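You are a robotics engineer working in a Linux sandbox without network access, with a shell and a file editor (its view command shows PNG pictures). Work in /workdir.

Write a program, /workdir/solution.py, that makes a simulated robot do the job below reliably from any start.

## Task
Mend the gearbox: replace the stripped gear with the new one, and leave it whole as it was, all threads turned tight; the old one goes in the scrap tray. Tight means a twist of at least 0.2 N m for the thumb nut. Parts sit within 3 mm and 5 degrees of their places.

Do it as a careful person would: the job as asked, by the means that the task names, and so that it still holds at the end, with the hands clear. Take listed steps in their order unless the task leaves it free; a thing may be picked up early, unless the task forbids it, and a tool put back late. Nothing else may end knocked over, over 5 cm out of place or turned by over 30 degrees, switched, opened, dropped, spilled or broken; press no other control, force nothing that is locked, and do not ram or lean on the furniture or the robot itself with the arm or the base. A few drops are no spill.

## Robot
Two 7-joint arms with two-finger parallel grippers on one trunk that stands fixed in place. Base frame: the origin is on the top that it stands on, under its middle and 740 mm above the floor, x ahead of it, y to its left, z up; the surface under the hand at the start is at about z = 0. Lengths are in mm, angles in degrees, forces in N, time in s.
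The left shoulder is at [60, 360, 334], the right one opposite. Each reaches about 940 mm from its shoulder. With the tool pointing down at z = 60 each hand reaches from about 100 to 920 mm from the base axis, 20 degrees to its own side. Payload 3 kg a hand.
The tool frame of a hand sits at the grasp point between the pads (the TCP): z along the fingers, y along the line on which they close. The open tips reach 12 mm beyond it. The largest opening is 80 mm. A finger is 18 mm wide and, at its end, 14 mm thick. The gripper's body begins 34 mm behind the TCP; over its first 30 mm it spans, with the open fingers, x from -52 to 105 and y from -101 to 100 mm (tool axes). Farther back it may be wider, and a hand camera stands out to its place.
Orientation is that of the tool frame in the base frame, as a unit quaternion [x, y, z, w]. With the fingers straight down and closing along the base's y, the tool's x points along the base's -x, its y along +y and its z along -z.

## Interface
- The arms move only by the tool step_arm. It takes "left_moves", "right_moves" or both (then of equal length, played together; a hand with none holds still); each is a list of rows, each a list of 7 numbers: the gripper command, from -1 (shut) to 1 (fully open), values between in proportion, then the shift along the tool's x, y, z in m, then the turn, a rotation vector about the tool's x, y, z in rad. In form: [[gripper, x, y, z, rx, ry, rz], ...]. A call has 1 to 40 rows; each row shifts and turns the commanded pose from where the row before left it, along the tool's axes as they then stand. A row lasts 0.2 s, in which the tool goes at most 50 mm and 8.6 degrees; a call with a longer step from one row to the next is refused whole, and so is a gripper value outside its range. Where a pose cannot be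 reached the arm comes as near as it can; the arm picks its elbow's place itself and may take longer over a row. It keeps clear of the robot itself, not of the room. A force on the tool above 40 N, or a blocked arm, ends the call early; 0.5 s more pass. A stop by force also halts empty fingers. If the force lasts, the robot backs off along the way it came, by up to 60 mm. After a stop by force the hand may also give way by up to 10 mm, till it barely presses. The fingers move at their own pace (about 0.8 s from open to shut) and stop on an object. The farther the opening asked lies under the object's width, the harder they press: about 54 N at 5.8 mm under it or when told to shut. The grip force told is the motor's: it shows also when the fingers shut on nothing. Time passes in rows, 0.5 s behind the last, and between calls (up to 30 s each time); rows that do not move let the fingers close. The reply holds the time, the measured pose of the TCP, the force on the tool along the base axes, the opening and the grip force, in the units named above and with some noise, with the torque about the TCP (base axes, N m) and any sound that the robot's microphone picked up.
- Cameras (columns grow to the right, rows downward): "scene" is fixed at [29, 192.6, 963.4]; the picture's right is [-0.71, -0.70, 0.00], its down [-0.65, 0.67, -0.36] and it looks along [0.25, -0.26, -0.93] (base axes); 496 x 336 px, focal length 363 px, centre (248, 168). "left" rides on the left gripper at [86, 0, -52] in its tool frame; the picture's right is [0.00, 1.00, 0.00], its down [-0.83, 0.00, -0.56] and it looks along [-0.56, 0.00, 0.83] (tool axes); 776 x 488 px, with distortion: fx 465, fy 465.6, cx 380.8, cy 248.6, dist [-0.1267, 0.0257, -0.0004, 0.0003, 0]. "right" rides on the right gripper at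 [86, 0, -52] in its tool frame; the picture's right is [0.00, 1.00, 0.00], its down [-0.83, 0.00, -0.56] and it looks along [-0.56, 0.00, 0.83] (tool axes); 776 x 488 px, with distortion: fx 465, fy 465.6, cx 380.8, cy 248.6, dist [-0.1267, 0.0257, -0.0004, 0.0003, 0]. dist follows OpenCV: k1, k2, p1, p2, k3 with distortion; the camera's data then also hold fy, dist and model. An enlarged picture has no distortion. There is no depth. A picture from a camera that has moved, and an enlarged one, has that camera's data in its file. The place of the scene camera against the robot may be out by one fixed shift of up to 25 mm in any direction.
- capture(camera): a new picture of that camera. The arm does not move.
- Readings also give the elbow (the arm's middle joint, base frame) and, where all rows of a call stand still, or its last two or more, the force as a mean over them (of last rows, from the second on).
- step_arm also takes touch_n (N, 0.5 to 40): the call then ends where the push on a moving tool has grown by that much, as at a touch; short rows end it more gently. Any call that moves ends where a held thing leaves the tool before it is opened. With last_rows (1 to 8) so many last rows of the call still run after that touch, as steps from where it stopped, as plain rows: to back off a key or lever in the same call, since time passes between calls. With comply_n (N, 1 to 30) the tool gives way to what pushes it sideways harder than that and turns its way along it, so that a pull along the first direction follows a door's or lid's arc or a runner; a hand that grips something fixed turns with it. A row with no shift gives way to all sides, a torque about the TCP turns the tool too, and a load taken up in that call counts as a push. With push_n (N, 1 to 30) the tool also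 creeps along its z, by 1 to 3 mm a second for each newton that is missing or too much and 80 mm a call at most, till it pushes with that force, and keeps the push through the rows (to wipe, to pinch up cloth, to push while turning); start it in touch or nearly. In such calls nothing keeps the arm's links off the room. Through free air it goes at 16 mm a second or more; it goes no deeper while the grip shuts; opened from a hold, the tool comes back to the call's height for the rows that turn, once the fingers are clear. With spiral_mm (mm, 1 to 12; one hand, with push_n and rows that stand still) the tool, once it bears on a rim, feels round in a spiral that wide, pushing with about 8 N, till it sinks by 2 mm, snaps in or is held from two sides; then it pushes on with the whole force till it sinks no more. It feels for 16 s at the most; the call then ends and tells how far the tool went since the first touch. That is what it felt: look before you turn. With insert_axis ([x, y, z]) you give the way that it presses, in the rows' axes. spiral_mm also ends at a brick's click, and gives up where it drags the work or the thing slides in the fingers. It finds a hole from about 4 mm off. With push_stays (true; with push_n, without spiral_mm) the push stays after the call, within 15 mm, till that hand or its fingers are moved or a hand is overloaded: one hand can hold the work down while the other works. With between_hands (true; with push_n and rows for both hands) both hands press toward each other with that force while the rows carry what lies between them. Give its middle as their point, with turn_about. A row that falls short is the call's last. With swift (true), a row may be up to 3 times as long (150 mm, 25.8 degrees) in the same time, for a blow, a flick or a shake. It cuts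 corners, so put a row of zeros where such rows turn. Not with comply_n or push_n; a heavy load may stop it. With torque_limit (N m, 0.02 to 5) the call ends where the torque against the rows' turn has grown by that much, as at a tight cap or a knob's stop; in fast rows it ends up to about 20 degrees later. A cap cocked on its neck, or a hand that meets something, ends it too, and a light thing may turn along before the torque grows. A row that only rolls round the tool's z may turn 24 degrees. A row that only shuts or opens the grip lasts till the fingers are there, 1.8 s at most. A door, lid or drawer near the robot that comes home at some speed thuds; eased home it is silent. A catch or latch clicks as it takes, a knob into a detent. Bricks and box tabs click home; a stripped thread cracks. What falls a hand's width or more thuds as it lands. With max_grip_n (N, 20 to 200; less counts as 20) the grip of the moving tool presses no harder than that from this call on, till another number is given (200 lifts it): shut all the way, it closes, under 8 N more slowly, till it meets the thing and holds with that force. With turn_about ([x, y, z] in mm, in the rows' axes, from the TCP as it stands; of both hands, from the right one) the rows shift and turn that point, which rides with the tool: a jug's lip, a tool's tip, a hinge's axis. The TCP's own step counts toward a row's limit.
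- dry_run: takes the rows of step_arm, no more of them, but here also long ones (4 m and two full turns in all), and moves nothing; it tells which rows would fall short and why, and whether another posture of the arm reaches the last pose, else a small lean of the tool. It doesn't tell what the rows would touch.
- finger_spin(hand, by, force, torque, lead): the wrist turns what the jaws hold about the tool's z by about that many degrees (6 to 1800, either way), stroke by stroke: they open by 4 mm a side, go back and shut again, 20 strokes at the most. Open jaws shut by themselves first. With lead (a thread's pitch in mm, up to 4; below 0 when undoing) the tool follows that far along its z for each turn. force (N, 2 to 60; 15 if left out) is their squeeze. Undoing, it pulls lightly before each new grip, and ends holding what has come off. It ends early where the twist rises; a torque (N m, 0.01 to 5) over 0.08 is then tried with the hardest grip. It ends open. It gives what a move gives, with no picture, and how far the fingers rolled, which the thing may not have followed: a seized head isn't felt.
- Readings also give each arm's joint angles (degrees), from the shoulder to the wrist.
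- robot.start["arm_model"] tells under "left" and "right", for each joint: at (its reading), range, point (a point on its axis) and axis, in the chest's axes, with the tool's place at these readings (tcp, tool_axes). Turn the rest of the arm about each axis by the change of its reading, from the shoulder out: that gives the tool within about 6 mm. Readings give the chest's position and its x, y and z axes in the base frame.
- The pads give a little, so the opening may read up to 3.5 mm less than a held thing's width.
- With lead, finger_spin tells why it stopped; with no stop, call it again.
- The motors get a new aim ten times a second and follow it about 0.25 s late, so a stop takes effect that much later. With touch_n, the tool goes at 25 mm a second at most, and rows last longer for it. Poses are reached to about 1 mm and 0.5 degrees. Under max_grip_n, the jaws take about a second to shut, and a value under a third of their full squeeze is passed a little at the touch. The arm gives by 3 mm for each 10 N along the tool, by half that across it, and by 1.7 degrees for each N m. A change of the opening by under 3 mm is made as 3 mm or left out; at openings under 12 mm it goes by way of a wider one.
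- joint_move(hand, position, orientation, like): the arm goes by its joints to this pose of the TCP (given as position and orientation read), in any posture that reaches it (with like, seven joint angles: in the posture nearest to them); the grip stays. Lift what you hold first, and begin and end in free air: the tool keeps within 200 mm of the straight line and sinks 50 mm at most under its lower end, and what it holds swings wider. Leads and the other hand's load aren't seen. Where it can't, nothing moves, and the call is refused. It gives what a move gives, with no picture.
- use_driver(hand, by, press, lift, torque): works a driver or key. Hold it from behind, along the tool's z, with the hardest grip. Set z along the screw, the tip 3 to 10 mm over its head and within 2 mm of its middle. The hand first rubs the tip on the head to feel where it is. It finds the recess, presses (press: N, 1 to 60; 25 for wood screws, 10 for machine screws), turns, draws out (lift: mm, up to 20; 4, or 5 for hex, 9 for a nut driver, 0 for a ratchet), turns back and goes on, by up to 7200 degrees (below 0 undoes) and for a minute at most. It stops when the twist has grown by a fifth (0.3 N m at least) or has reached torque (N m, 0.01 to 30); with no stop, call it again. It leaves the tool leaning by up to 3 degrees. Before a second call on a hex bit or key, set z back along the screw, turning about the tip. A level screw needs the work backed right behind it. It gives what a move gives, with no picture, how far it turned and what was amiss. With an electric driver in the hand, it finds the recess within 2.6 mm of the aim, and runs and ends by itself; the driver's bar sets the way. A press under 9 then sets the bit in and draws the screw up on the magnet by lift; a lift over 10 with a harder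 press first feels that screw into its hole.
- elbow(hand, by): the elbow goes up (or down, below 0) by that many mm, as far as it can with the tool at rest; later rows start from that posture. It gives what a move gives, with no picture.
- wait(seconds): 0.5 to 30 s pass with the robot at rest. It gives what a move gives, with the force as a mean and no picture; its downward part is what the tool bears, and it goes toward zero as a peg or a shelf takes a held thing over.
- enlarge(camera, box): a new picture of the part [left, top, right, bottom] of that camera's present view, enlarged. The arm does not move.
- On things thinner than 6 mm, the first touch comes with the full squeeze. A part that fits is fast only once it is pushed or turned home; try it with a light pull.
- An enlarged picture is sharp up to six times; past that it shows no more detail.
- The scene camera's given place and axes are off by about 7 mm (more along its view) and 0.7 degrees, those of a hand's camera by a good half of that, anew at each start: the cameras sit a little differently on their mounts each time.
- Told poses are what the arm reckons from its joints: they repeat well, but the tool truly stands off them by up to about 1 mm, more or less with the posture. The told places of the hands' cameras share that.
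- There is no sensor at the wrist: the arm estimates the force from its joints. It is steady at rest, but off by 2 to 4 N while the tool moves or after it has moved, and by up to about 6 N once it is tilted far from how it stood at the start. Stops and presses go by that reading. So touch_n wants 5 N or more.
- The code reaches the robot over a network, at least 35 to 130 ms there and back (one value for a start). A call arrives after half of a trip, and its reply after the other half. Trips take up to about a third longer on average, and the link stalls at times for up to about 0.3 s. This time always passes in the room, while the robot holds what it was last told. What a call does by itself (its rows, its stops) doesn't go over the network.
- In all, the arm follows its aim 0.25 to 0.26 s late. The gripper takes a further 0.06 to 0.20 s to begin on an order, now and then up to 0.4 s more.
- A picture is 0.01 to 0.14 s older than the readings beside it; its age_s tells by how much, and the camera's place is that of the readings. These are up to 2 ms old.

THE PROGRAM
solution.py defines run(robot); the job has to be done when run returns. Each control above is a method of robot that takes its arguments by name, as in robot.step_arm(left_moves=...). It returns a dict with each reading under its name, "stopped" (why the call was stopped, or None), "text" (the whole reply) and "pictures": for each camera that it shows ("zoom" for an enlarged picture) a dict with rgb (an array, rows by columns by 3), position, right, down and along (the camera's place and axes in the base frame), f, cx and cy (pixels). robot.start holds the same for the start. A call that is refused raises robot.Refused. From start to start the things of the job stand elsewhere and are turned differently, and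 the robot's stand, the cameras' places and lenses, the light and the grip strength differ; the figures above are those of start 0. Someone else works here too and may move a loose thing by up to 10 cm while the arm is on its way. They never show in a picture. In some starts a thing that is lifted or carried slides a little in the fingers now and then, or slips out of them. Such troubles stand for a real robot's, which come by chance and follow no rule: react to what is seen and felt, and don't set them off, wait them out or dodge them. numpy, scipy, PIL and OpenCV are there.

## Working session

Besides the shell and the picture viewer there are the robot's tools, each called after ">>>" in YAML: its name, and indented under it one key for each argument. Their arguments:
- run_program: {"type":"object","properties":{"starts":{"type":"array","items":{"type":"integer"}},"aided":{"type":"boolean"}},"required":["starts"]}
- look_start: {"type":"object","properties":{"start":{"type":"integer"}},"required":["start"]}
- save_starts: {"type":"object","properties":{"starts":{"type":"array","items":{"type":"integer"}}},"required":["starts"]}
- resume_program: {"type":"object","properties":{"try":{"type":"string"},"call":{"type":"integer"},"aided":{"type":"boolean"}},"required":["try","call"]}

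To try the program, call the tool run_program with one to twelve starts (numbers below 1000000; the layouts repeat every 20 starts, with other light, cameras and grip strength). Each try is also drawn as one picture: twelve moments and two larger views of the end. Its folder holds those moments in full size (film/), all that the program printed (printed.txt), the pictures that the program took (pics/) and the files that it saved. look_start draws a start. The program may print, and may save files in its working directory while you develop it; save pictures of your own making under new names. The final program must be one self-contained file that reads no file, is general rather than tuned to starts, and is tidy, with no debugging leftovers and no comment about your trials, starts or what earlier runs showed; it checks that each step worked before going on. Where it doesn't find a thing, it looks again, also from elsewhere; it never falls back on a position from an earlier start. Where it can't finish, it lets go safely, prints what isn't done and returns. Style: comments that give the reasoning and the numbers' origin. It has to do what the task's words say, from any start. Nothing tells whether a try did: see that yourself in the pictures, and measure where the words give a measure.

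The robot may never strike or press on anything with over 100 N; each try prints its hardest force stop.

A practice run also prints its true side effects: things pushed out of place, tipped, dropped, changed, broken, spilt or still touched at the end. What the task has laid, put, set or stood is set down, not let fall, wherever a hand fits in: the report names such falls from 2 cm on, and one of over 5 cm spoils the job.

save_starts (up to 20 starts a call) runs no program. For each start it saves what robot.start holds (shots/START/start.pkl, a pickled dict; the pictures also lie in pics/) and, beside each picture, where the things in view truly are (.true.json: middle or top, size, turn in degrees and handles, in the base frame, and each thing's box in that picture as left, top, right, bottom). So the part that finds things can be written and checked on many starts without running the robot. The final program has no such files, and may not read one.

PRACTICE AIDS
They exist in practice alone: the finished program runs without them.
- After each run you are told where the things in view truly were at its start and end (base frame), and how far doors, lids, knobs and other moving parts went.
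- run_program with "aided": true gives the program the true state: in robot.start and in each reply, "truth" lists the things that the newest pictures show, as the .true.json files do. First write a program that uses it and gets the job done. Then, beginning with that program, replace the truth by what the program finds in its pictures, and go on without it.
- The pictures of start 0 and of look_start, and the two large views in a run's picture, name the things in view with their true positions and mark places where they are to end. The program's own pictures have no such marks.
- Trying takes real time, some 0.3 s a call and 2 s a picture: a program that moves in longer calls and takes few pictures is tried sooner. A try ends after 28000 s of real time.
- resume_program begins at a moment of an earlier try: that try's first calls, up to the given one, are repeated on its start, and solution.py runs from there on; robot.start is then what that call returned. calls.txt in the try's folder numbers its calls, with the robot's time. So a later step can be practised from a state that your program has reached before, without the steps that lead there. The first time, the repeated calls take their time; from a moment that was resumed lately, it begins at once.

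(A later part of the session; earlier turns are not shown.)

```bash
                + [bore(3.25, 28.3, (u, v)) for u in (-108, 0, 108) for v in (-38, 38)]
                + [cylinder(6.9, PLATE_TOP, POST_TOP, (u, 0), step=1.5) for u in STUDS]
                + [cylinder(2, 60, SHAFT_TOP, (u, 0), 't') for u in SHAFTS])
        self.box = Thing('gearbox', base, [(236, 90, 0, 28), (165, 60, 0, 48), (232, 30, 0, 79)])
        self.tray = Thing('scrap tray', [block(130, 130, 0, 28, edges='t', step=4, flat=True)], [(130, 130, 0, 28)])
        self.board = Thing('gear board', [block(100, 110, 0, 9, edges='t', step=4)], [(100, 110, 0, 9), (6, 6, 0, 24)])
        self.leaflet = Thing('leaflet', [block(297, 420, -1, 0, edges='t', step=6)], [(297, 420, -150, 0)])
        stands = [Thing('arm stand', [], [(190, 190, 0, 300)], frame((25, y, 0))) for y in (-360, 360)]
        stands.append(Thing('mast', [], [(100, 100, 0, 900)], np.eye(4)))

        double = [(20, 0, 8, 9), (10, 8, 19)]
        self.red = gear('red gear', [(12, 0, 8)], 30, 0, 29)
        self.old = gear('stripped gear', double, 30, 1, 29)
        self.new = gear('new gear', double, 30, 1, 29)
        self.blue = gear('blue gear', [(22, 0, 8)], 20, 2, 39)
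        self.green = gear('green gear', [(14, 0, 8)], 20, 3, 39)
        plate = [block(232, 30, 0, 5, edges='tb', step=3, flat=True), block(21.7, 11.9, 5, 19, (-2.4, 0), step=1.2)]
        self.cover = Part('cover', plate, (232, 30, 19), 0, POST_TOP, STUD_TOP, 360, (-2.4, 0, 20), 22)
        self.nuts = [Part('thumb nut', [cylinder(12.5, 5.2, 14), bore(3.3, 14)], (25, 25, 14), u, NUT_SEAT, STUD_TOP,
                          0, (0, 0, 15), 24) for u in STUDS]
        self.parts = [self.red, self.old, self.new, self.blue, self.green, self.cover, *self.nuts]
        self.things = [self.box, self.tray, self.board, self.leaflet, *stands, *self.parts]
        for part in self.parts:
            if part is not self.new:
                part.carrier, part.local = self.box, level(part.along, 0, part.seat, 0)
        self.blue.local = self.blue.local @ level(0, 0, 0, self.blue.pitch / 2)

    def on(self, carrier):
        return [part for part in self.parts if part.carrier is carrier and part.local is not None]

    def held(self):
        return [part for part in self.parts if part.carrier not in (None, self.box)]

    def standing(self):
        return [thing for thing in self.things if thing.carrier is None and thing.local is not None]

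    def clearance(self, points, ignore=()):
        return np.min([thing.distance(points) for thing in self.standing() if thing not in ignore], axis=0)

    def box_group(self):
        return self.box.group + [(part.solids, part.local) for part in self.on(self.box)]

    def see_box(self, view, radius=6, depth=0):
        """Find the box near its last known place, and how each part in it sits and is turned."""
        clear = view.behind(self.held())
        poses = nearby(clear, self.box_group(), [self.box.pose @ level(0, 0, 0, a) for a in (-1.5, 0, 1.5)],
                       grid(span(radius, 1.5), span(radius, 1.5), span(depth, 6)))
        share, pose = best_fit(clear, self.box_group(), poses, (9, 9, 9, 3, 3, 3))
        if share < 0.8 * SEEN:
            return False
        self.box.put(pose)
        for part in self.on(self.box):
            self.see_fitted(view, part)
        share, pose = refine(clear, self.box_group(), pose, (9, 9, 9, 3, 3, 3), (4, 3, 2, 1.5))
        self.box.put(pose)
        return share >= SEEN

    def see_fitted(self, view, part):
        """Is the part on its pin? Notes its height there and, for a gear, how it is turned."""
        view = view.behind([other for other in self.on(self.box) + self.held() if other is not part])
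        guesses = [self.box.pose @ level(part.along, 0, part.seat, phase) for phase in part.phases]
        poses = nearby(view, part.group, guesses, grid([0], [0], np.arange(0, 10)), 2)
        share, pose = best_fit(view, part.group, poses, (0.05, 0.05, 2, 0.05, 0.05, 4))
        if share >= SEEN:
            local = inverse(self.box.pose) @ pose
            part.height = local[2, 3] - part.seat
            part.local = level(part.along, 0, part.seat + (part.height if part.height > 1.2 else 0),
                               heading(local) if len(part.phases) > 1 else 0)
        return share >= SEEN

    def see_held(self, view, part):
        """Find how the part sits in the hand: it may have slid or tipped between the pads."""
        tips = [view.hand @ frame(turn=(0, a, 0)) @ part.local for a in (0, -8, 8)]
        shifts = grid(span(7, 1), [0], span(7, 1)) @ view.hand[:3, :3].T
        poses = nearby(view, part.group, [pose @ level(0, 0, 0, a) for pose in tips for a in part.phases], shifts, 3)
        share, pose = best_fit(view, part.group, poses, (2, 2, 1, 2, 2, 4))
        if share >= SEEN:
            part.local = inverse(view.hand) @ self.best_phase(view, part, pose)
        return share >= SEEN

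    def best_phase(self, view, part, pose):
        """A double gear's wheel also fits when the pinion is half a tooth off, so try both."""
        if part in (self.old, self.new):
            return best_fit(view, part.group, [pose, pose @ level(0, 0, 0, part.pitch / 2)], (2,) * 6)[1]
        return pose

    def match_loose(self, view, part, pose, radius):
        """The best fit of a part that lies near this pose: flat, or with one side up on the board's edge."""
        tips = [(0, 0, 0)] + [(16 * np.cos(a), 16 * np.sin(a), 0) for a in np.arange(8) * np.pi / 4]
        if part is self.cover:
            guesses = [pose @ level(0, 0, 0, a) for a in span(4, 1)]
        else:
            guesses = [frame(pose[:3, 3]) @ frame((0, 0, 8), tip) @ level(0, 0, -8, phase)
                       for tip in tips for phase in part.phases]
        poses = nearby(view, part.group, guesses, grid(span(radius, 1.5), span(radius, 1.5)), 4)
        return best_fit(view, part.group, poses, (5, 5, 4, 8, 8, 8))

    def see_loose(self, view, part):
        share, pose = self.match_loose(view, part, part.pose, 12)
        if share >= SEEN:
            part.put(self.best_phase(view, part, pose))
        return share >= SEEN

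    def see_tray(self, view):
        view = view.behind(self.held())
        poses = nearby(view, self.tray.group, [self.tray.pose], grid(span(15, 1.5), span(15, 1.5)))
        share, pose = best_fit(view, self.tray.group, poses, (5, 5, 1, 0.5, 0.5, 3))
        if share >= SEEN:
            self.tray.put(pose)
        return share >= SEEN

    def find(self, view, thing):
        """Search the whole of a view from high up for a thing; what is known to be something else is left out."""
        others = [other for other in self.standing() + self.held() if other not in (thing, self.board, self.tray)]
        view = view.without([body for other in others if other.solids for body in other.bodies()])
        flat, group = (10, 10, 2, 0.5, 0.5, 5), thing.group

        def turned(period, step, attitude=np.eye(4)):
            return [level(0, 0, 0, a) @ attitude for a in span(period / 2, step)]

        if thing is self.box:
            poses = [self.facing(view, pose) for pose in sweep(view, thing.solids[0], turned(180, 4), 7, 3)]
            share, pose = best_fit(view, self.box_group(), poses, flat)
        elif thing is self.tray:
            poses = sweep(view, thing.solids[0], turned(90, 6), 7, 4)
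            share, pose = best_fit(view, group, [p for p in poses if view.colour(p[None, :3, 3])[0] > 0.48], flat)
        elif thing is self.board:
            share, pose = best_fit(view, group, sweep(view, thing.solids[0], turned(180, 8), 7, 3), flat)
        elif thing is self.leaflet:  # an A3 sheet that stands on its long edge and leans back by 27 degrees
            attitudes = turned(60, 2, frame(turn=(0, -63, 0)) @ frame((148.5, 0, 0)))
            share, pose = best_fit(view, group, sweep(view, thing.solids[0], attitudes, 7, 3), (10, 10, 2, 3, 1, 3))
        elif thing is self.cover:
            poses = sweep(view, thing.solids[0], turned(180, 2), 4, 3)
            share, pose = max((self.match_loose(view, thing, p @ level(0, 0, 0, a), 6) for p in poses for a in (0, 180)),
                              key=lambda f: f[0])
        else:
            poses = sweep(view, thing.solids[0], [frame((0, 0, 4))], 3, 4)
            share, pose = max((self.match_loose(view, thing, p, 9) for p in poses), key=lambda f: f[0])
        if share >= SEEN:
            thing.put(pose)
        return share >= SEEN

    def facing(self, view, pose):
        """The plate fits both ways round: tell by the red and the green gear, and by the blue one's side."""
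        def colour(along, aside, z):
            return view.colour(apply(pose, grid(along + span(6, 6), (-aside, aside), [z])))

        lead = ((colour(SHAFTS[0], 11, 37) - colour(SHAFTS[3], 11, 47)) @ [1, -1, 0]
                + (colour(SHAFTS[2], 21, 47) - colour(-SHAFTS[2], 21, 37)) @ [-1, 0, 1])
        return pose if lead > 0 else pose @ level(0, 0, 0, 180)
E
python - <<'E'
c=open('/workdir/dev/arm.py').read()
i=c.index('    def row(self')
c=c[:i]+'''    def row(self, shift=(0, 0, 0), turn=(0, 0, 0)):
        flip = np.diag(FLIP)[:3]
        return [min(self.opening / 40 - 1, 1.0), *(flip * shift / 1000).tolist(), *np.radians(flip * turn).tolist()]

    def play(self, rows, **options):
        """Run rows; returns why they were stopped, or None."""
        for first in range(0, len(rows), 40):
            reply = self.robot.step_arm(**{self.side + '_moves': rows[first:first + 40]}, **options)
            self.read(reply)
            if reply['stopped']:
                return reply['stopped']

    def way(self, start, goal, step):
        """Poses along a straight line, bent out where it would pass too near the shoulder. The yaw
        takes the way that keeps the last joint off its stops."""
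        ends = []
        for pose in (start, goal):
            swing, yaw = lean(pose)
            easy = self.easy_yaw(pose[:3, 3])
            ends.append(np.r_[pose[:3, 3], swing, easy + wrap(yaw - easy)])
        nearest = min(self.distance(ends[0]), self.distance(ends[1]), 360)
        ways = ends[0] + np.linspace(0, 1, 200)[:, None] * (ends[1] - ends[0])
        outward = unit(ways[:, :2] - self.shoulder)
        ways[:, :2] = self.shoulder + outward * np.maximum(self.distance(ways), nearest)[:, None]
        d = np.diff(ways, axis=0)
        turn = np.hypot(np.linalg.norm(d[:, 3:6], axis=1), d[:, 6]) / 7.8  # a row turns by 8.6 degrees at most
        cost = np.r_[0, np.cumsum(np.maximum(np.linalg.norm(d[:, :3], axis=1) / step, turn) + 1e-6)]
        shares = np.linspace(0, cost[-1], 2 + int(cost[-1]))[1:]
        return [leaning(w[:3], w[3:6], w[6]) for w in np.array([np.interp(shares, cost, c) for c in ways.T]).T]

    def rows_to(self, *goals, step=40.0):
        """Reckoned from the measured pose, so that each move makes up for the last one's error."""
        poses = [self.pose]
        for goal in goals:
            poses += self.way(poses[-1], goal, step)
        return [self.row(*np.split(numbers(inverse(a) @ b), 2)) for a, b in zip(poses, poses[1:])]

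    def rows_rolling(self, angle, rise=0.0, step=22.0):
        count = int(abs(angle) / step) + 1
        return [self.row((0, 0, rise / count), (0, 0, angle / count))] * count

    def move(self, *goals, step=40.0, **options):
        return self.play(self.rows_to(*goals, step=step), **options)

    def grip(self, opening, **options):
        self.opening = opening
        return self.play([self.row()], **options)

    def finger(self, sign):
        """Corners of one finger in the hand's frame: it widens outward from its tip."""
        return np.array([(x, sign * (self.width / 2 + out), z) for x in (-9.5, 9)
                         for out, z in ((0, -12), (14.5, -12), (20, 13), (0, 34), (42, 34))])

    def look(self):
        view = View(self.robot.capture(camera=self.side)['pictures'][self.side])
        view.hand, view.pose = self.pose, self.pose @ self.mount
        return view.without([apply(self.pose, self.finger(sign)) for sign in (-1, 1)], 3 if self.calibrated else 40)
'''
open('/workdir/dev/arm.py','w').write(c)
E
cat > job.py <<'E'


# ---------------------------------------------------------------- the job

NEAR, FAR = 365.0, 790.0  # distances from the shoulder between which an arm works well, pointing down
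LOOK = 60.0  # from this far over its grip, the hand's camera has a part near the middle of its picture
CARRY_N, SPIN_N, TIGHTEN_N = 40, 25, 60  # at 25 N the pads slip on a seated nut before it can be overdone
TOUCH_N = 6  # just over the force estimate's error
TIGHT = 0.4  # N m: twice what is asked, since the estimate is off by up to 0.15
# The hand's underside and the outline higher up: a rail along y, and the camera's bracket toward -x.
BODY = np.vstack([grid(span(52, 26), span(101, 25), [34]), grid((-105, -80), span(45, 22), [34]),
                  grid((-52, 52), span(101, 50), (70, 110)), grid([-110], span(45, 45), (70, 110))])
# Places to look from. The hand stays under 420 mm: the wrist must keep clear of the shelf over the table.
STATIONS = [leaning(position, (0, pitch, 0), 0) for position, pitch in (
    ((350, 0, 410), 30), ((350, 0, 380), 12), ((380, -200, 300), 34), ((380, 200, 300), 34), ((330, 0, 300), 42))]


def raised(pose, by):
    return frame((0, 0, by)) @ pose


def hand_points(opening):
    fingers = grid((-9, 9), (-1, 1), (-12, 0, 13))
    fingers[:, 1] *= opening / 2 + 17 + 0.22 * fingers[:, 2]
    return np.vstack([BODY, fingers])


def at_poses(poses, points):
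    poses = np.asarray(poses)
    return points @ poses[:, :3, :3].transpose(0, 2, 1) + poses[:, None, :3, 3]


class Job:
    def __init__(self, robot):
        self.arms = [Arm(robot, 'left'), Arm(robot, 'right')]
        self.arm = self.arms[0]  # the one at work; the other is parked
        self.bench = Bench()

    # ------------------------------------------------------------ getting about

    def load(self):
        return next(iter(self.bench.on(self.arm)), None)

    def check(self, stop):
        """After a move through free air: nothing was met, and what was held is still held."""
        part = self.load()
        if part and self.arm.width < part.width - 5:
            part.put(None)
            raise Trouble(f'the {part.name} slipped out of the fingers')
        if stop:
            raise Trouble(stop)

    def travel(self, goal):
        """Up, across and down, as low as leaves 10 mm of room: what falls then falls least."""
        arm, part = self.arm, self.load()
        points = hand_points(arm.opening)
        if part:
            points = np.vstack([points, apply(part.local, part.footprint)])
        options = []
        for height in np.arange(90, 320, 12):
            ends = [raised(pose, max(height - pose[2, 3], 0)) for pose in (arm.pose, goal)]
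            room = self.bench.clearance(at_poses(arm.way(*ends, 20), points)).min()
            options.append((min(room, 10), -height, ends))
            if room >= 10:
                break
        self.check(arm.move(*max(options, key=lambda o: o[:2])[2], goal, step=30 if part else 40))

    def shift(self, goal, step=10):
        self.check(self.arm.move(goal, step=step))

    def gate(self, arm):
        return level(350, 220 * arm.sign, 370, 0)

    def park(self, arm):
        """High up on its own side: over the other arm's wrist, and short of the shelf and the walls."""
        clear = raised(arm.pose, max((310 if arm.pose[0, 3] > 450 else 250) - arm.pose[2, 3], 0))
        self.check(arm.move(clear, self.gate(arm), level(300, 330 * arm.sign, 620, 0)))

    def use(self, arm):
        if arm is not self.arm:
            self.park(self.arm)
            self.arm = arm
            self.check(arm.move(self.gate(arm)))
        if not arm.calibrated:
            self.calibrate()

    def reach(self, arm, points):
        """By how much the worst of the points lies within the arm's good range."""
        d = arm.distance(points)
        return np.minimum(d - NEAR, FAR - d).min(-1)

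    def arm_for(self, *points):
        """The arm at work if it suits these points, else the one that suits them best."""
        return max(self.arms, key=lambda arm: min(self.reach(arm, points), 0) + 0.1 * (arm is self.arm))

    def ease(self, poses, opening, ignore):
        """How well the hand fits at each pose: its room in mm, of which 20 are plenty, less for a bent wrist."""
        poses = np.asarray(poses)
        bend = np.abs(wrap(np.degrees(np.arctan2(poses[:, 1, 0], poses[:, 0, 0])) - self.arm.easy_yaw(poses[:, :3, 3])))
        room = self.bench.clearance(at_poses(poses, hand_points(opening)), ignore)
        return np.minimum(room, 20) - 0.02 * bend - 0.5 * np.maximum(bend - 115, 0)

    def over_box(self, poses, part):
        """Of these poses of the hand at the box the best; across the box, the camera sees most of it."""
        box = self.bench.box
        across = [abs(pose[:3, 1] @ box.pose[:3, 0]) for pose in poses]
        return int(np.argmax(self.ease(poses, part.opening, [box]) + 5 * np.array(across)))

    # ------------------------------------------------------------ looking

    def search(self, *things):
        """Look from one place after another until all the things are found; returns those that are not."""
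        missing = list(things)
        for station in STATIONS:
            if missing:
                self.travel(station) if self.bench.box.pose is not None else self.shift(station, 40)
                view = self.arm.look()
                missing = [thing for thing in missing if not self.bench.find(view, thing)]
        return missing

    def lost(self, thing):
        """A thing is not where it was. Find it, then begin the step again."""
        if self.search(thing):
            raise Trouble(f'the {thing.name} is nowhere to be seen')
        raise Trouble(f'the {thing.name} had moved')

    def look_at_box(self):
        view = self.arm.look()
        if not self.bench.see_box(view):
            self.lost(self.bench.box)
        return view

    def calibrate(self):
        """The camera sits up to 10 mm off its told place. Seen from four sides, the box must come out
        at one place, flat on the table: that tells the camera's true place on the hand."""
        arm, box = self.arm, self.bench.box
        start = level(*box.pose[:2, 3], 0, heading(box.pose))
        aim = apply(start, (0, 0, 50))
        away = np.r_[unit(aim[:2] - arm.shoulder), 0]
        outward = np.cross([0, 0, 1], away) * np.clip((520 - arm.distance(aim)) / 10, -10, 20)  # eases the reach
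        sights = []
        for aside, yaw in [(0, -100), (12, -30), (-12, 40), (0, 110)][::-arm.sign]:
            self.travel(leaning(aim, outward + aside * away, arm.easy_yaw(aim) + yaw) @ frame((0, 0, 130)))
            view = arm.look()
            box.put(start)
            if not self.bench.see_box(view, 16, 6):
                self.lost(box)
            sights.append((view.pose, inverse(view.pose) @ box.pose))

        def misses(x):  # in standard deviations of the arm's own error
            true = frame(x[6:9]) @ start @ frame(turn=x[9:])
            return np.concatenate([numbers(inverse(true) @ told @ frame(x[:3], x[3:6]) @ seen)
                                   / [0.4, 0.4, 0.5, 0.3, 0.3, 0.2] for told, seen in sights])

        likely = np.array([5, 5, 5, 0.5, 0.5, 0.5, 20, 20, 1, 0.4, 0.4, 5])
        x = least_squares(lambda x: np.r_[misses(x), x / likely], np.zeros(12), loss='soft_l1').x
        box.put(frame(x[6:9]) @ start @ frame(turn=x[9:]))
        if np.abs(misses(x)).max() > 6:
            raise Trouble('the views of the gearbox disagree')
        arm.mount, arm.calibrated = arm.mount @ frame(x[:3], x[3:6]), True

    def survey(self):
        bench = self.bench
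        self.park(self.arms[1])
        self.shift(raised(self.arm.pose, max(310 - self.arm.pose[2, 3], 0)), 40)
        if self.search(bench.box, bench.leaflet).count(bench.box):
            raise Trouble('the gearbox is nowhere to be seen')
        self.use(self.arm)
        missing = self.search(bench.tray, bench.board, bench.new, bench.leaflet)
        if bench.tray in missing or bench.new in missing:
            raise Trouble('not found: ' + ', '.join(thing.name for thing in missing))

    # ------------------------------------------------------------ taking and setting down

    def grasp_for(self, part):
        """The best pose of the hand on a part. The cover's handle is taken by its ends."""
        bench = self.bench
        yaws = (-90, 90) if part is bench.cover else np.arange(0, 360, 10)
        grips = [part.grip @ level(0, 0, 0, yaw) for yaw in yaws]
        poses = [part.pose @ grip for grip in grips]
        if part.carrier is bench.box:
            return poses[self.over_box(poses, part)]
        ease = self.ease(poses, part.opening, [part])
        if part is bench.cover:  # the same grip has to do at the box too
            ease = np.minimum(ease, self.ease([raised(bench.box.pose, part.seat) @ g for g in grips], 0, [bench.box]))
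        return poses[int(np.argmax(ease))]

    def come_over(self, part):
        """Bring the open hand over a part and look at it; returns the pose in which to grip it."""
        bench, arm = self.bench, self.arm
        arm.opening = part.opening
        for _ in range(3):
            self.travel(self.grasp_for(part) @ frame((0, 0, LOOK)))
            if part.carrier is bench.box:
                seen = bench.see_fitted(self.look_at_box(), part)
            else:
                seen = bench.see_loose(arm.look(), part)
            if not seen:
                self.lost(part)
            hold = part.pose @ part.grip
            yaw = heading(inverse(hold) @ arm.pose)
            goal = hold @ level(0, 0, 0, 90 * np.sign(yaw) if part is bench.cover else yaw)
            if np.linalg.norm(numbers(inverse(goal @ frame((0, 0, LOOK))) @ arm.pose)) < 8:
                break
        return goal

    def reach_down(self, goal):
        """Bring the open fingers down round a part, feeling for anything in their way."""
        arm = self.arm
        self.shift(goal @ frame((0, 0, 22)), 20)
        if arm.move(goal, step=4, touch_n=8):
            if (inverse(goal) @ arm.pose)[2, 3] > 3:
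                raise Trouble('the fingers met something on their way down')
            self.shift(arm.pose @ frame((0, 0, 1)))

    def pick_up(self, part):
        """Shut the fingers on the part between them, and lift it off its pin or off the table."""
        arm = self.arm
        arm.grip(0, max_grip_n=CARRY_N)
        if not part.width - 4 < arm.width < part.width + 2:
            raise Trouble(f'the fingers missed the {part.name}')
        height = part.tip + 4 - part.pose[2, 3] if part.carrier else 20
        part.put(part.pose, arm)
        part.local[1, 3] -= (part.local @ part.grip)[1, 3]  # the pads have centred it
        self.check(arm.move(raised(arm.pose, height), step=4, touch_n=10))

    def fetch(self, part, *goals):
        """End with the part in a hand that also reaches the goals. If neither reaches both the part
        and the goals, it changes hands by way of the table."""
        for _ in range(3):
            if self.load() is not part:
                if part.pose is None and self.search(part):
                    raise Trouble(f'the {part.name} is nowhere to be seen')
                place = part.pose[:3, 3]
                both = self.arm_for(place, *goals)
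                self.use(both if self.reach(both, [place, *goals]) >= 0 else self.arm_for(place))
                if part in self.bench.nuts and part.carrier:
                    self.unscrew(part)
                else:
                    self.reach_down(self.come_over(part))
                self.pick_up(part)
            if not goals or self.arm_for(*goals) is self.arm:
                return
            self.lay_down(part, self.arms)

    def free_spot(self, part, arms):
        """The hand's pose at the nearest bare spot of the table where part and hand have room."""
        bench = self.bench
        places = grid(np.arange(140, 500, 14), span(330, 14), [0])
        yaws = np.arange(0, 360, 15 if part is bench.cover else 30)
        poses = np.concatenate([shifted(level(0, 0, 0, yaw), places) for yaw in yaws])
        room = bench.clearance(at_poses(poses, part.footprint))
        reach = np.min([self.reach(arm, poses[:, None, :3, 3]) for arm in arms], axis=0)
        worth = (np.minimum(room, 30) + 0.5 * np.minimum(reach, 20)
                 - 0.03 * np.linalg.norm(poses[:, :2, 3] - part.pose[:2, 3], axis=1))
        best = np.argsort(-worth)[:2500]
        hands = poses[best] @ inverse(part.local)
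        return hands[np.argmax(worth[best] + 1.5 * self.ease(hands, part.opening, []))]

    def feel_down(self, goal):
        """Lower the hand to a little under the goal, or until it bears; returns its height over the goal."""
        for force in (TOUCH_N, TOUCH_N + 3):
            stop = self.arm.move(raised(goal, -3), step=2, touch_n=force)
            self.check(None)
            height = self.arm.pose[2, 3] - goal[2, 3]
            if not stop or height < 1.5:
                break
        return height

    def let_go(self, part, carrier=None):
        part.put(part.pose, carrier)
        self.arm.grip(part.opening)

    def set_down(self, part, goal):
        """Set the held part down, the hand ending at the goal, and see that it lies there."""
        self.travel(raised(goal, 45))
        self.shift(raised(goal, 10), 15)
        if self.feel_down(goal) > 6:
            self.shift(raised(self.arm.pose, 20))
            self.search(*[thing for thing in self.bench.standing() if thing.solids])
            raise Trouble(f'something is in the way of the {part.name}')
        self.let_go(part)
        self.shift(raised(self.arm.pose, LOOK), 20)
        if not self.bench.see_loose(self.arm.look(), part):
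            self.lost(part)

    def look_at_load(self, part):
        view = self.arm.look()
        if not self.bench.see_held(view, part):
            print(f'the {part.name} is hard to see in the hand')
        return view

    def lay_down(self, part, arms):
        self.look_at_load(part)
        self.set_down(part, self.free_spot(part, arms))

    def set_aside(self, part):
        self.fetch(part)
        self.lay_down(part, [self.arm])

    def scrap(self, part):
        bench = self.bench
        self.fetch(part, bench.tray.pose[:3, 3])

        def in_tray():
            poses = [level(*bench.tray.pose[:2, 3], TRAY_FLOOR, yaw) @ inverse(part.local) for yaw in range(0, 360, 15)]
            return poses[int(np.argmax(self.ease(poses, part.opening, [bench.tray])))]

        self.travel(raised(in_tray(), 130))
        if not bench.see_tray(self.look_at_load(part)):
            self.lost(bench.tray)
        self.set_down(part, in_tray())
        if np.abs((inverse(bench.tray.pose) @ part.pose)[:2, 3]).max() > 40:
            raise Trouble(f'the {part.name} is not in the tray')

    # ------------------------------------------------------------ putting parts on their pins

    def phase_for(self, part):
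        """How a part must be turned in the box. Wheels of m and n teeth, turned by a and b, mesh where
        m a + n b = 180 (mod 360); the double gear's big wheel is turned half a tooth from its pinion."""
        bench = self.bench
        red, new, green = (heading(inverse(bench.box.pose) @ p.pose) for p in (bench.red, bench.new, bench.green))
        if part is bench.new:  # of the two turns that suit the red gear, the one that lets the blue one in
            return min((-0.6 * red, -0.6 * red + 18), key=lambda a: abs(wrap(10 * a - 14 * green)))
        if part is bench.blue:
            return (180 - 14 * green - wrap(10 * new - 14 * green) / 2) / 22
        return 0.0

    def slide_on(self, part):
        """Bring the held part over its pin by sight, and lower it to its rest there by feel."""
        bench, arm = self.bench, self.arm
        rest = NUT_LOOSE if part in bench.nuts else part.seat

        def hand_at(z, turn):
            return bench.box.pose @ level(part.along, 0, z, self.phase_for(part) + turn) @ inverse(part.local)

        turns = np.arange(0, 359, part.pitch or 10)
        turn = turns[self.over_box([hand_at(rest, t) for t in turns], part)]
        self.travel(hand_at(part.tip + 12, turn))
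        for _ in range(3):
            view = self.look_at_load(part)
            if not bench.see_box(view):
                self.lost(bench.box)
            turn = min(turns, key=lambda t: abs(heading(inverse(arm.pose) @ hand_at(rest, t))))
            error = np.linalg.norm(numbers(inverse(arm.pose) @ hand_at(part.tip + 12, turn)))
            if error < 3:
                break
            self.shift(hand_at(part.tip + 12, turn))
        self.shift(hand_at(part.tip + 3, turn), 4)
        self.shift(hand_at(part.tip + 2, turn))
        goal = hand_at(rest, turn)
        height = self.feel_down(goal)
        if height > part.tip - rest - 2.5:  # it stands on the pin's tip
            arm.play([arm.row()] * 2, push_n=6, spiral_mm=3)
            self.check(None)
            height = arm.pose[2, 3] - goal[2, 3]
        for share in (0.25, -0.5, 0.75, -1):  # tooth on tooth: try to either side
            if 1.5 < height < 11 and len(part.phases) > 1:
                self.shift(raised(arm.pose, 2))
                self.shift(arm.pose @ level(0, 0, 0, share * 15))
                height = self.feel_down(raised(arm.pose, goal[2, 3] - arm.pose[2, 3]))
        if height > 1.5:
            arm.move(raised(arm.pose, part.tip + 5 - rest - height), step=4, touch_n=10)
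            raise Trouble(f'the {part.name} stopped {height:.0f} mm over its place')

    def refit(self, part):
        """Put a gear or the cover in its place, and see that it sits there."""
        bench, arm = self.bench, self.arm
        if part.carrier is not bench.box or part.local[2, 3] > part.seat:
            self.fetch(part, apply(bench.box.pose, (part.along, 0, 0)))
            self.slide_on(part)
            if part is bench.new:  # turn it, and the red gear with it, till the blue one can mesh on both sides
                new, green = (heading(inverse(bench.box.pose) @ p.pose) for p in (part, bench.green))
                self.shift(self.arm.pose @ level(0, 0, 0, wrap(14 * green - 10 * new) / 10))
            self.let_go(part, bench.box)
            part.local = level(part.along, 0, part.seat, heading(part.local))
            self.shift(raised(self.arm.pose, LOOK), 20)
        else:
            self.come_over(part)
        if not bench.see_fitted(self.look_at_box(), part):
            self.lost(part)
        if part.local[2, 3] > part.seat:
            raise Trouble(f'the {part.name} sits {part.height:.0f} mm high')

    # ------------------------------------------------------------ the thumb nuts

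    def stroke_range(self, nut):
        """The lowest and highest yaw between which the hand can turn freely on a nut: 240 degrees at most."""
        place = (nut.pose @ nut.grip)[:3, 3]
        yaws = self.arm.easy_yaw(place) + span(120, 10)
        poses = [level(*place, yaw) for yaw in yaws]
        room = self.bench.clearance(at_poses(poses, hand_points(nut.opening)), [self.bench.box])
        pairs = [(a, b) for a in range(len(yaws)) for b in range(a + 4, len(yaws))]
        a, b = max(pairs, key=lambda p: (min(room[p[0]:p[1] + 1].min(), 6), p[1] - p[0]))
        return yaws[a], yaws[b]

    def stroke(self, nut, yaw, angle, force, step=22.0, **options):
        """Open, go to this yaw, shut and turn the nut, following its thread. Returns why it was stopped."""
        arm = self.arm
        place = (nut.pose @ nut.grip)[:3, 3]
        easy = arm.easy_yaw(place)
        arm.opening = nut.opening
        self.check(arm.play([arm.row()] + arm.rows_rolling(yaw - easy - wrap(heading(arm.pose) - easy))))
        rows = arm.rows_to(level(*place, yaw))
        rise = np.clip(nut.local[2, 3] + angle / 360, NUT_SEAT, NUT_LOOSE) - nut.local[2, 3]
        arm.opening = 0
        stop = arm.play(rows + [arm.row()] + arm.rows_rolling(angle, rise, step), max_grip_n=force, **options)
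        if not nut.width - 3 < arm.width < nut.width + 2:
            raise Trouble('the fingers missed the thumb nut')
        nut.local = raised(nut.local, rise)
        return stop

    def spin(self, nut, turns, force=SPIN_N):
        """Turn a nut by at least so many turns (over 0 undoes it); the pads slip by some 4 per cent."""
        low, high = self.stroke_range(nut)
        count = int(abs(turns) * 360 / 0.96 / (high - low)) + 1
        angle = turns * 360 / 0.96 / count
        for _ in range(count):
            self.check(self.stroke(nut, (low + high - angle) / 2, angle, force))

    def unscrew(self, nut):
        """Break the nut loose with a firm grip, then spin it off its thread with half a turn to spare."""
        self.reach_down(self.come_over(nut))
        self.spin(nut, 0.2, TIGHTEN_N)
        self.spin(nut, NUT_LOOSE - nut.local[2, 3] + 0.9)

    def screw_on(self, nut):
        bench = self.bench
        stud = apply(bench.box.pose, (nut.along, 0, 0))
        if nut.carrier is not bench.box:
            self.fetch(nut, stud)
            self.slide_on(nut)
            self.let_go(nut, bench.box)
            nut.local = level(nut.along, 0, NUT_LOOSE, 0)
        else:
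            self.use(self.arm_for(stud))
            self.reach_down(self.come_over(nut))
        self.spin(nut, NUT_SEAT - nut.local[2, 3] - 0.5)
        # Slow strokes with a firm grip: the nut is tight once two in a row end at the torque.
        low, high = self.stroke_range(nut)
        stops = 0
        for _ in range(10):
            stop = self.stroke(nut, (low + high) / 2 + 20, -40, TIGHTEN_N, 3.0, torque_limit=TIGHT)
            stops = stops + 1 if stop and 'torque' in stop else 0
            if stops == 2:
                break
        self.arm.grip(nut.opening)
        self.shift(raised(self.arm.pose, LOOK), 20)
        if not bench.see_fitted(self.look_at_box(), nut):
            self.lost(nut)
        if stops < 2 or nut.local[2, 3] > nut.seat:
            raise Trouble('the thumb nut is not tight yet')

    # ------------------------------------------------------------ the whole

    def back_off(self):
        """Open empty fingers a little, and rise."""
        arm = self.arm
        part = self.load()
        if part and arm.width < part.width - 5:
            part.put(None)
        if not self.load():
            arm.grip(max(arm.width + 6, 27) if arm.opening == 0 else arm.opening)
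        if arm.pose[2, 3] < 140:
            arm.move(raised(arm.pose, 140 - arm.pose[2, 3]), step=10)

    def attempt(self, step, *parts):
        for tries_left in range(7, -1, -1):
            try:
                return step(*parts)
            except Trouble as trouble:
                print(f'{trouble}; trying again' if tries_left else trouble)
                self.back_off()
                if not tries_left:
                    raise

    def nuts_in_turn(self):
        """First the nut that the arm at work reaches better."""
        return sorted(self.bench.nuts, key=lambda n: -self.reach(self.arm, [apply(self.bench.box.pose, (n.along, 0, 0))]))

    def mend(self):
        bench = self.bench
        self.attempt(self.survey)
        for part in (*self.nuts_in_turn(), bench.cover, bench.blue):
            self.attempt(self.set_aside, part)
        self.attempt(self.scrap, bench.old)
        for part in (bench.new, bench.blue, bench.cover):
            self.attempt(self.refit, part)
        for nut in self.nuts_in_turn():
            self.attempt(self.screw_on, nut)
        self.park(self.arm)


def run(robot):
    job = Job(robot)
    try:
        job.mend()
    except Trouble:
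        print('not done')
E
cat > debug.py <<'E'


# ================= dev only
import pickle as _pk, time as _tm, traceback as _tb
np.set_printoptions(suppress=True,precision=2,linewidth=220)
_D=dict(n=0,t=0,truth=[],calls=0,last=None)
_print=print
def log(*a):
    with open('log.txt','a') as f: _print(f"[{_D['calls']} {_D['t']:.0f}s]",*a,file=f)
def print(*a): log('PRINT',*a); _print(*[str(x)[:70] for x in a])
_read=Arm.read
def _r(self,reply):
    _read(self,reply); _D['t']=reply['time_s']
    for l in reply.get('text','').split('\n'):
        if 'out of reach' in l or 'sound' in l or 'heard' in l or 'micro' in l: log('TEXT',l[:200])
Arm.read=_r
_play=Arm.play
def _p(self,rows,**o):
    _D['calls']+=(len(rows)+39)//40; s=_play(self,rows,**o)
    log(f'   {self.side[0]} n={len(rows)}',o or '',self.pose[:3,3].round(1),f'yaw {heading(self.pose):.1f} tilt {tilt(self.pose):.1f} w {self.width} F',self.force,'j',self.joints.round().astype(int),('STOP '+s[:110]) if s else ''); return s
Arm.play=_p
class _Rob:
    def __init__(s,r): s.r=r; s.start=r.start; s.Refused=r.Refused
    def capture(s,**k):
        r=s.r.capture(**k); _D['calls']+=1; _D['truth']=r.get('truth') or []; _D['pic']=r['pictures'][k['camera']]; return r
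    def __getattr__(s,n): return getattr(s.r,n)
_look=Arm.look
def _l(self):
    v=_look(self); _D['n']+=1; log('LOOK',_D['n'])
    b=_D['job'].bench
    _pk.dump(dict(pic={k:x for k,x in _D['pic'].items() if k!='rgb'},side=self.side,pose=self.pose,mount=self.mount,width=self.width,calibrated=self.calibrated,truth=_D['truth'],
        state=[(t.name,'box' if t.carrier is b.box else 'hand' if t.carrier else None,None if t.local is None else t.local.copy()) for t in b.things]),open(f"v{_D['n']:03}.pkl",'wb'))
    cv2.imwrite(f"v{_D['n']:03}.png",v.rgb[:,:,::-1]); return v
Arm.look=_l
_NAME={'gearbox':'gearbox base','cover':'clear cover','scrap tray':'scrap','leaflet':'gearbox leaflet'}
def _err(t):
    if t.local is None: return ''
    c=[x for x in _D['truth'] if x['name']==_NAME.get(t.name,t.name)]
    p=apply(t.pose,(0,0,{'gearbox':38.5,'scrap tray':4,'gear board':12,'leaflet':0}.get(t.name,t.blocks[0][3]/2)))
    if not c: return f'at {p.round(1)} tilt {tilt(t.pose):.1f}'
    x=min(c,key=lambda x:np.linalg.norm(p-x.get('centre',x.get('top'))))
    return f"at {p.round(0)} err {(p-x.get('centre',x.get('top'))).round(1)} yaw {wrap(heading(t.pose)-x['yaw'],getattr(t,'pitch',360) or 1e-3):.1f} tilt {tilt(t.pose):.1f}/{x.get('tilt')}"
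_bf=best_fit
def best_fit(*a):
    r=_bf(*a); _D['sh'].append(round(float(r[0]),2)); return r
def _wrap_see(name):
    f=getattr(Bench,name)
    def g(self,view,*a):
        outer=_D.get('sh'); _D['sh']=[]; t0=_tm.process_time(); r=f(self,view,*a)
        t=a[0] if a and isinstance(a[0],Thing) else self.tray if name=='see_tray' else self.box
        if outer is None: log(' ',name,t.name,bool(r),_D['sh'],_err(t),f'h {t.height:.1f}' if name=='see_fitted' and hasattr(t,'height') else '',numbers(t.local).round(1) if name=='see_held' else '',f'{_tm.process_time()-t0:.1f}s')
        else: outer.append(t.name[:3]+str(_D['sh'][:1]))
        _D['sh']=outer; return r
    setattr(Bench,name,g)
for _n in [n for n in vars(Bench) if n.startswith('see_') or n=='find']: _wrap_see(_n)
def _wrap_step(name):
    f=getattr(Job,name)
    def g(self,*a,**k):
        log(name.upper(),*[x.name for x in a if isinstance(x,Thing)]); r=f(self,*a,**k)
        if name in('feel_down','stroke_range'): log('  ->',np.round(r,1))
        return r
    setattr(Job,name,g)
for _n in 'survey calibrate search set_aside scrap refit screw_on unscrew slide_on pick_up set_down park feel_down stroke_range'.split(): _wrap_step(_n)
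_init=Job.__init__
def _i(self,robot): _init(self,robot); _D['job']=self
Job.__init__=_i
_run=run
def run(robot):
    try: _run(_Rob(robot))
    except Exception: log(_tb.format_exc()); _print(_tb.format_exc()[-300:])
    log('END')
E
cat > build.sh <<'E'
#!/bin/bash
cd /workdir/dev; cat core.py arm.py see.py job.py > lib.py
if [ "$1" = final ]; then cp lib.py ../solution.py; else cat lib.py debug.py > ../solution.py; fi
python -m py_compile ../solution.py && python -m pyflakes lib.py 2>/dev/null; wc -l ../solution.py
E
chmod +x build.sh && ./build.sh && cat > t8.py <<'E'
from lib import *
import pickle,glob,time
np.set_printoptions(suppress=True,precision=2,linewidth=200)
def ld(f):
    d=pickle.load(open(f,'rb')); v=View(d['pic']); v.hand=d['pose']; v.blind[385:,:215]=True; v.blind[385:,540:]=True; return v
b=Bench(); v=ld('../runs/017_start0/x_high.pkl')
for t in(b.box,b.leaflet,b.tray,b.board,b.new):
    t0=time.time(); print(t.name,b.find(v,t),numbers(t.pose),time.time()-t0)
v=ld('../runs/017_start0/x_left1.pkl'); v.blind[340:]=True; t0=time.time(); print(b.see_box(v,16,6),numbers(b.box.pose),time.time()-t0,[(p.name,p.height,heading(p.local)) for p in b.on(b.box) if hasattr(p,'height')])
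E
python t8.py
```

```text
1259 ../solution.py
gearbox True [286.04  19.19   2.71  -0.69   0.41 -96.54] 1.7004923820495605
leaflet True [513.25  15.91 133.79   1.73 -61.3    0.14] 0.821234941482544
scrap tray True [280.39 306.51  -1.83   0.61  -0.45 -11.85] 0.32469868659973145
gear board True [ 280.57 -220.47   -0.99    0.23   -0.16  -54.56] 0.475691556930542
new gear True [ 241.97 -214.94    7.73    0.12    1.07   15.02] 1.5190322399139404
True [291.39  21.01   1.36  -0.04   0.79 -96.59] 0.5655264854431152 [('red gear', np.float64(0.8637247431924209), np.float64(-0.005421099835600359)), ('stripped gear', np.float64(-0.054893676697780336), np.float64(-0.04464965424759976)), ('blue gear', np.float64(-0.20976116249484278), np.float64(8.119454069957602)), ('green gear', np.float64(-0.07300665191198874), np.float64(-0.1933844072337146)), ('cover', np.float64(1.382485802030594), np.float64(0.0)), ('thumb nut', np.float64(0.3581475817515951), np.float64(0.0))]
```

```bash
cd /workdir/dev && sed -i 's/part.height if part.height > 1.2 else 0/part.height if part.height > 2.2 else 0/' see.py && ./build.sh
```

```text
1259 ../solution.py
```

>>> run_program:
  starts: [0,2,5]
  aided: true

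```text
start 0: the program ran to its end; ended at 683 s after 317 calls; force stops 0; side effects: none; picture: runs/020_start0/film.png
truly, at the start (base frame, mm): gearbox base middle [291.0, 16.0, 39.0], turned -97.0 degrees; red gear middle [298.0, 79.0, 44.0], turned -97.0 degrees; new gear middle [248.0, -216.0, 24.0], turned 51.0 degrees; blue gear middle [289.0, -1.0, 49.0], turned -97.0 degrees; green gear middle [284.0, -45.0, 49.0], turned -97.0 degrees; clear cover middle [291.0, 16.0, 70.0], turned -97.0 degrees; thumb nut middle [303.0, 118.0, 72.0], turned -97.0 degrees; thumb nut middle [279.0, -85.0, 72.0], turned -97.0 degrees; stripped gear middle [297.0, 39.0, 44.0], turned -97.0 degrees; scrap top [287.0, 300.0, 4.0], turned -101.0 degrees; gearbox leaflet middle [543.0, 17.0, 133.0], turned -89.0 degrees; scrap tray middle [287.0, 300.0, 14.0], turned -101.0 degrees; gear board middle [285.0, -222.0, 12.0], turned -55.0 degrees
truly, at the end (base frame, mm): gearbox base middle [291.0, 17.0, 39.0], turned -96.0 degrees; red gear middle [298.0, 79.0, 44.0], turned -96.0 degrees; new gear middle [293.0, 39.0, 44.0], turned 48.0 degrees; blue gear middle [289.0, 0.0, 49.0], turned -145.0 degrees; green gear middle [284.0, -45.0, 49.0], turned -96.0 degrees; clear cover middle [291.0, 17.0, 70.0], turned -96.0 degrees; thumb nut middle [302.0, 118.0, 72.0], turned 124.0 degrees; thumb nut middle [140.0, -113.0, 7.0], turned 174.0 degrees; stripped gear middle [287.0, 301.0, 19.0], turned -135.0 degrees; scrap top [287.0, 300.0, 4.0], turned -101.0 degrees; gearbox leaflet middle [543.0, 17.0, 133.0], turned -89.0 degrees; gear board middle [285.0, -222.0, 12.0], turned -55.0 degrees; scrap tray middle [287.0, 300.0, 14.0], turned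 -101.0 degrees
the thumb nut slipped out of the fingers; trying again
the thumb nut had moved; trying again
the thumb nut had moved; trying again
the thumb nut slipped out of the fingers; trying again
the fingers missed the thumb nut; trying again
the thumb nut is nowhere to be seen; trying again
the thumb nut is nowhere to be seen; trying again
the thumb nut had moved; trying again
the thumb nut had moved; trying again
the thumb nut had moved; trying again
the thumb nut is nowhere to be seen
not done

start 2: the program ran to its end; ended at 669 s after 271 calls; force stops 0; side effects: none; picture: runs/020_start2/film.png
truly, at the start (base frame, mm): gearbox base middle [316.0, 56.0, 39.0], turned -116.0 degrees; red gear middle [344.0, 113.0, 44.0], turned -116.0 degrees; new gear middle [224.0, -170.0, 23.0], turned -14.0 degrees; blue gear middle [308.0, 41.0, 49.0], turned -116.0 degrees; green gear middle [288.0, 1.0, 49.0], turned -116.0 degrees; clear cover middle [316.0, 56.0, 70.0], turned -116.0 degrees; thumb nut middle [361.0, 148.0, 72.0], turned -116.0 degrees; thumb nut middle [271.0, -35.0, 72.0], turned -116.0 degrees; stripped gear middle [329.0, 76.0, 44.0], turned -116.0 degrees; scrap top [273.0, 289.0, 4.0], turned -62.0 degrees; gearbox leaflet middle [526.0, 41.0, 133.0], turned -88.0 degrees; scrap tray middle [273.0, 289.0, 14.0], turned -62.0 degrees; gear board middle [218.0, -227.0, 12.0], turned -107.0 degrees
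truly, at the end (base frame, mm): gearbox base middle [316.0, 57.0, 39.0], turned -117.0 degrees; red gear middle [344.0, 113.0, 44.0], turned -117.0 degrees; new gear middle [326.0, 78.0, 44.0], turned 135.0 degrees; blue gear middle [308.0, 42.0, 49.0], turned -117.0 degrees; green gear middle [288.0, 2.0, 49.0], turned -117.0 degrees; clear cover middle [315.0, 58.0, 69.0], turned -117.0 degrees; thumb nut middle [362.0, 148.0, 72.0], turned -174.0 degrees; thumb nut middle [269.0, -34.0, 72.0], turned 119.0 degrees; stripped gear middle [273.0, 289.0, 19.0], turned -150.0 degrees; scrap top [273.0, 289.0, 4.0], turned -62.0 degrees

start 5: the program ran to its end; ended at 683 s after 282 calls; force stops 0; side effects: none; picture: runs/020_start5/film.png
truly, at the start (base frame, mm): gearbox base middle [300.0, -17.0, 39.0], turned -90.0 degrees; red gear middle [300.0, 46.0, 44.0], turned -90.0 degrees; new gear middle [304.0, -328.0, 24.0], turned -122.0 degrees; blue gear middle [300.0, -34.0, 49.0], turned -90.0 degrees; green gear middle [299.0, -79.0, 49.0], turned -90.0 degrees; clear cover middle [300.0, -17.0, 70.0], turned -90.0 degrees; thumb nut middle [300.0, 85.0, 72.0], turned -90.0 degrees; thumb nut middle [299.0, -119.0, 72.0], turned -90.0 degrees; stripped gear middle [303.0, 6.0, 44.0], turned -90.0 degrees; scrap top [303.0, 205.0, 4.0], turned -72.0 degrees; gearbox leaflet middle [590.0, -7.0, 133.0], turned -84.0 degrees; gear board middle [353.0, -316.0, 12.0], turned -126.0 degrees; scrap tray middle [303.0, 205.0, 14.0], turned -72.0 degrees
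truly, at the end (base frame, mm): gearbox base middle [300.0, -16.0, 39.0], turned -90.0 degrees; red gear middle [300.0, 47.0, 44.0], turned -90.0 degrees; new gear middle [300.0, 7.0, 44.0], turned -162.0 degrees; blue gear middle [300.0, -33.0, 49.0], turned 106.0 degrees; green gear middle [300.0, -78.0, 49.0], turned -90.0 degrees; clear cover middle [300.0, -17.0, 69.0], turned -90.0 degrees; thumb nut middle [300.0, 86.0, 72.0], turned -153.0 degrees; thumb nut middle [300.0, -118.0, 72.0], turned -152.0 degrees; stripped gear middle [304.0, 209.0, 19.0], turned -30.0 degrees; scrap top [303.0, 205.0, 4.0], turned -72.0 degrees
```

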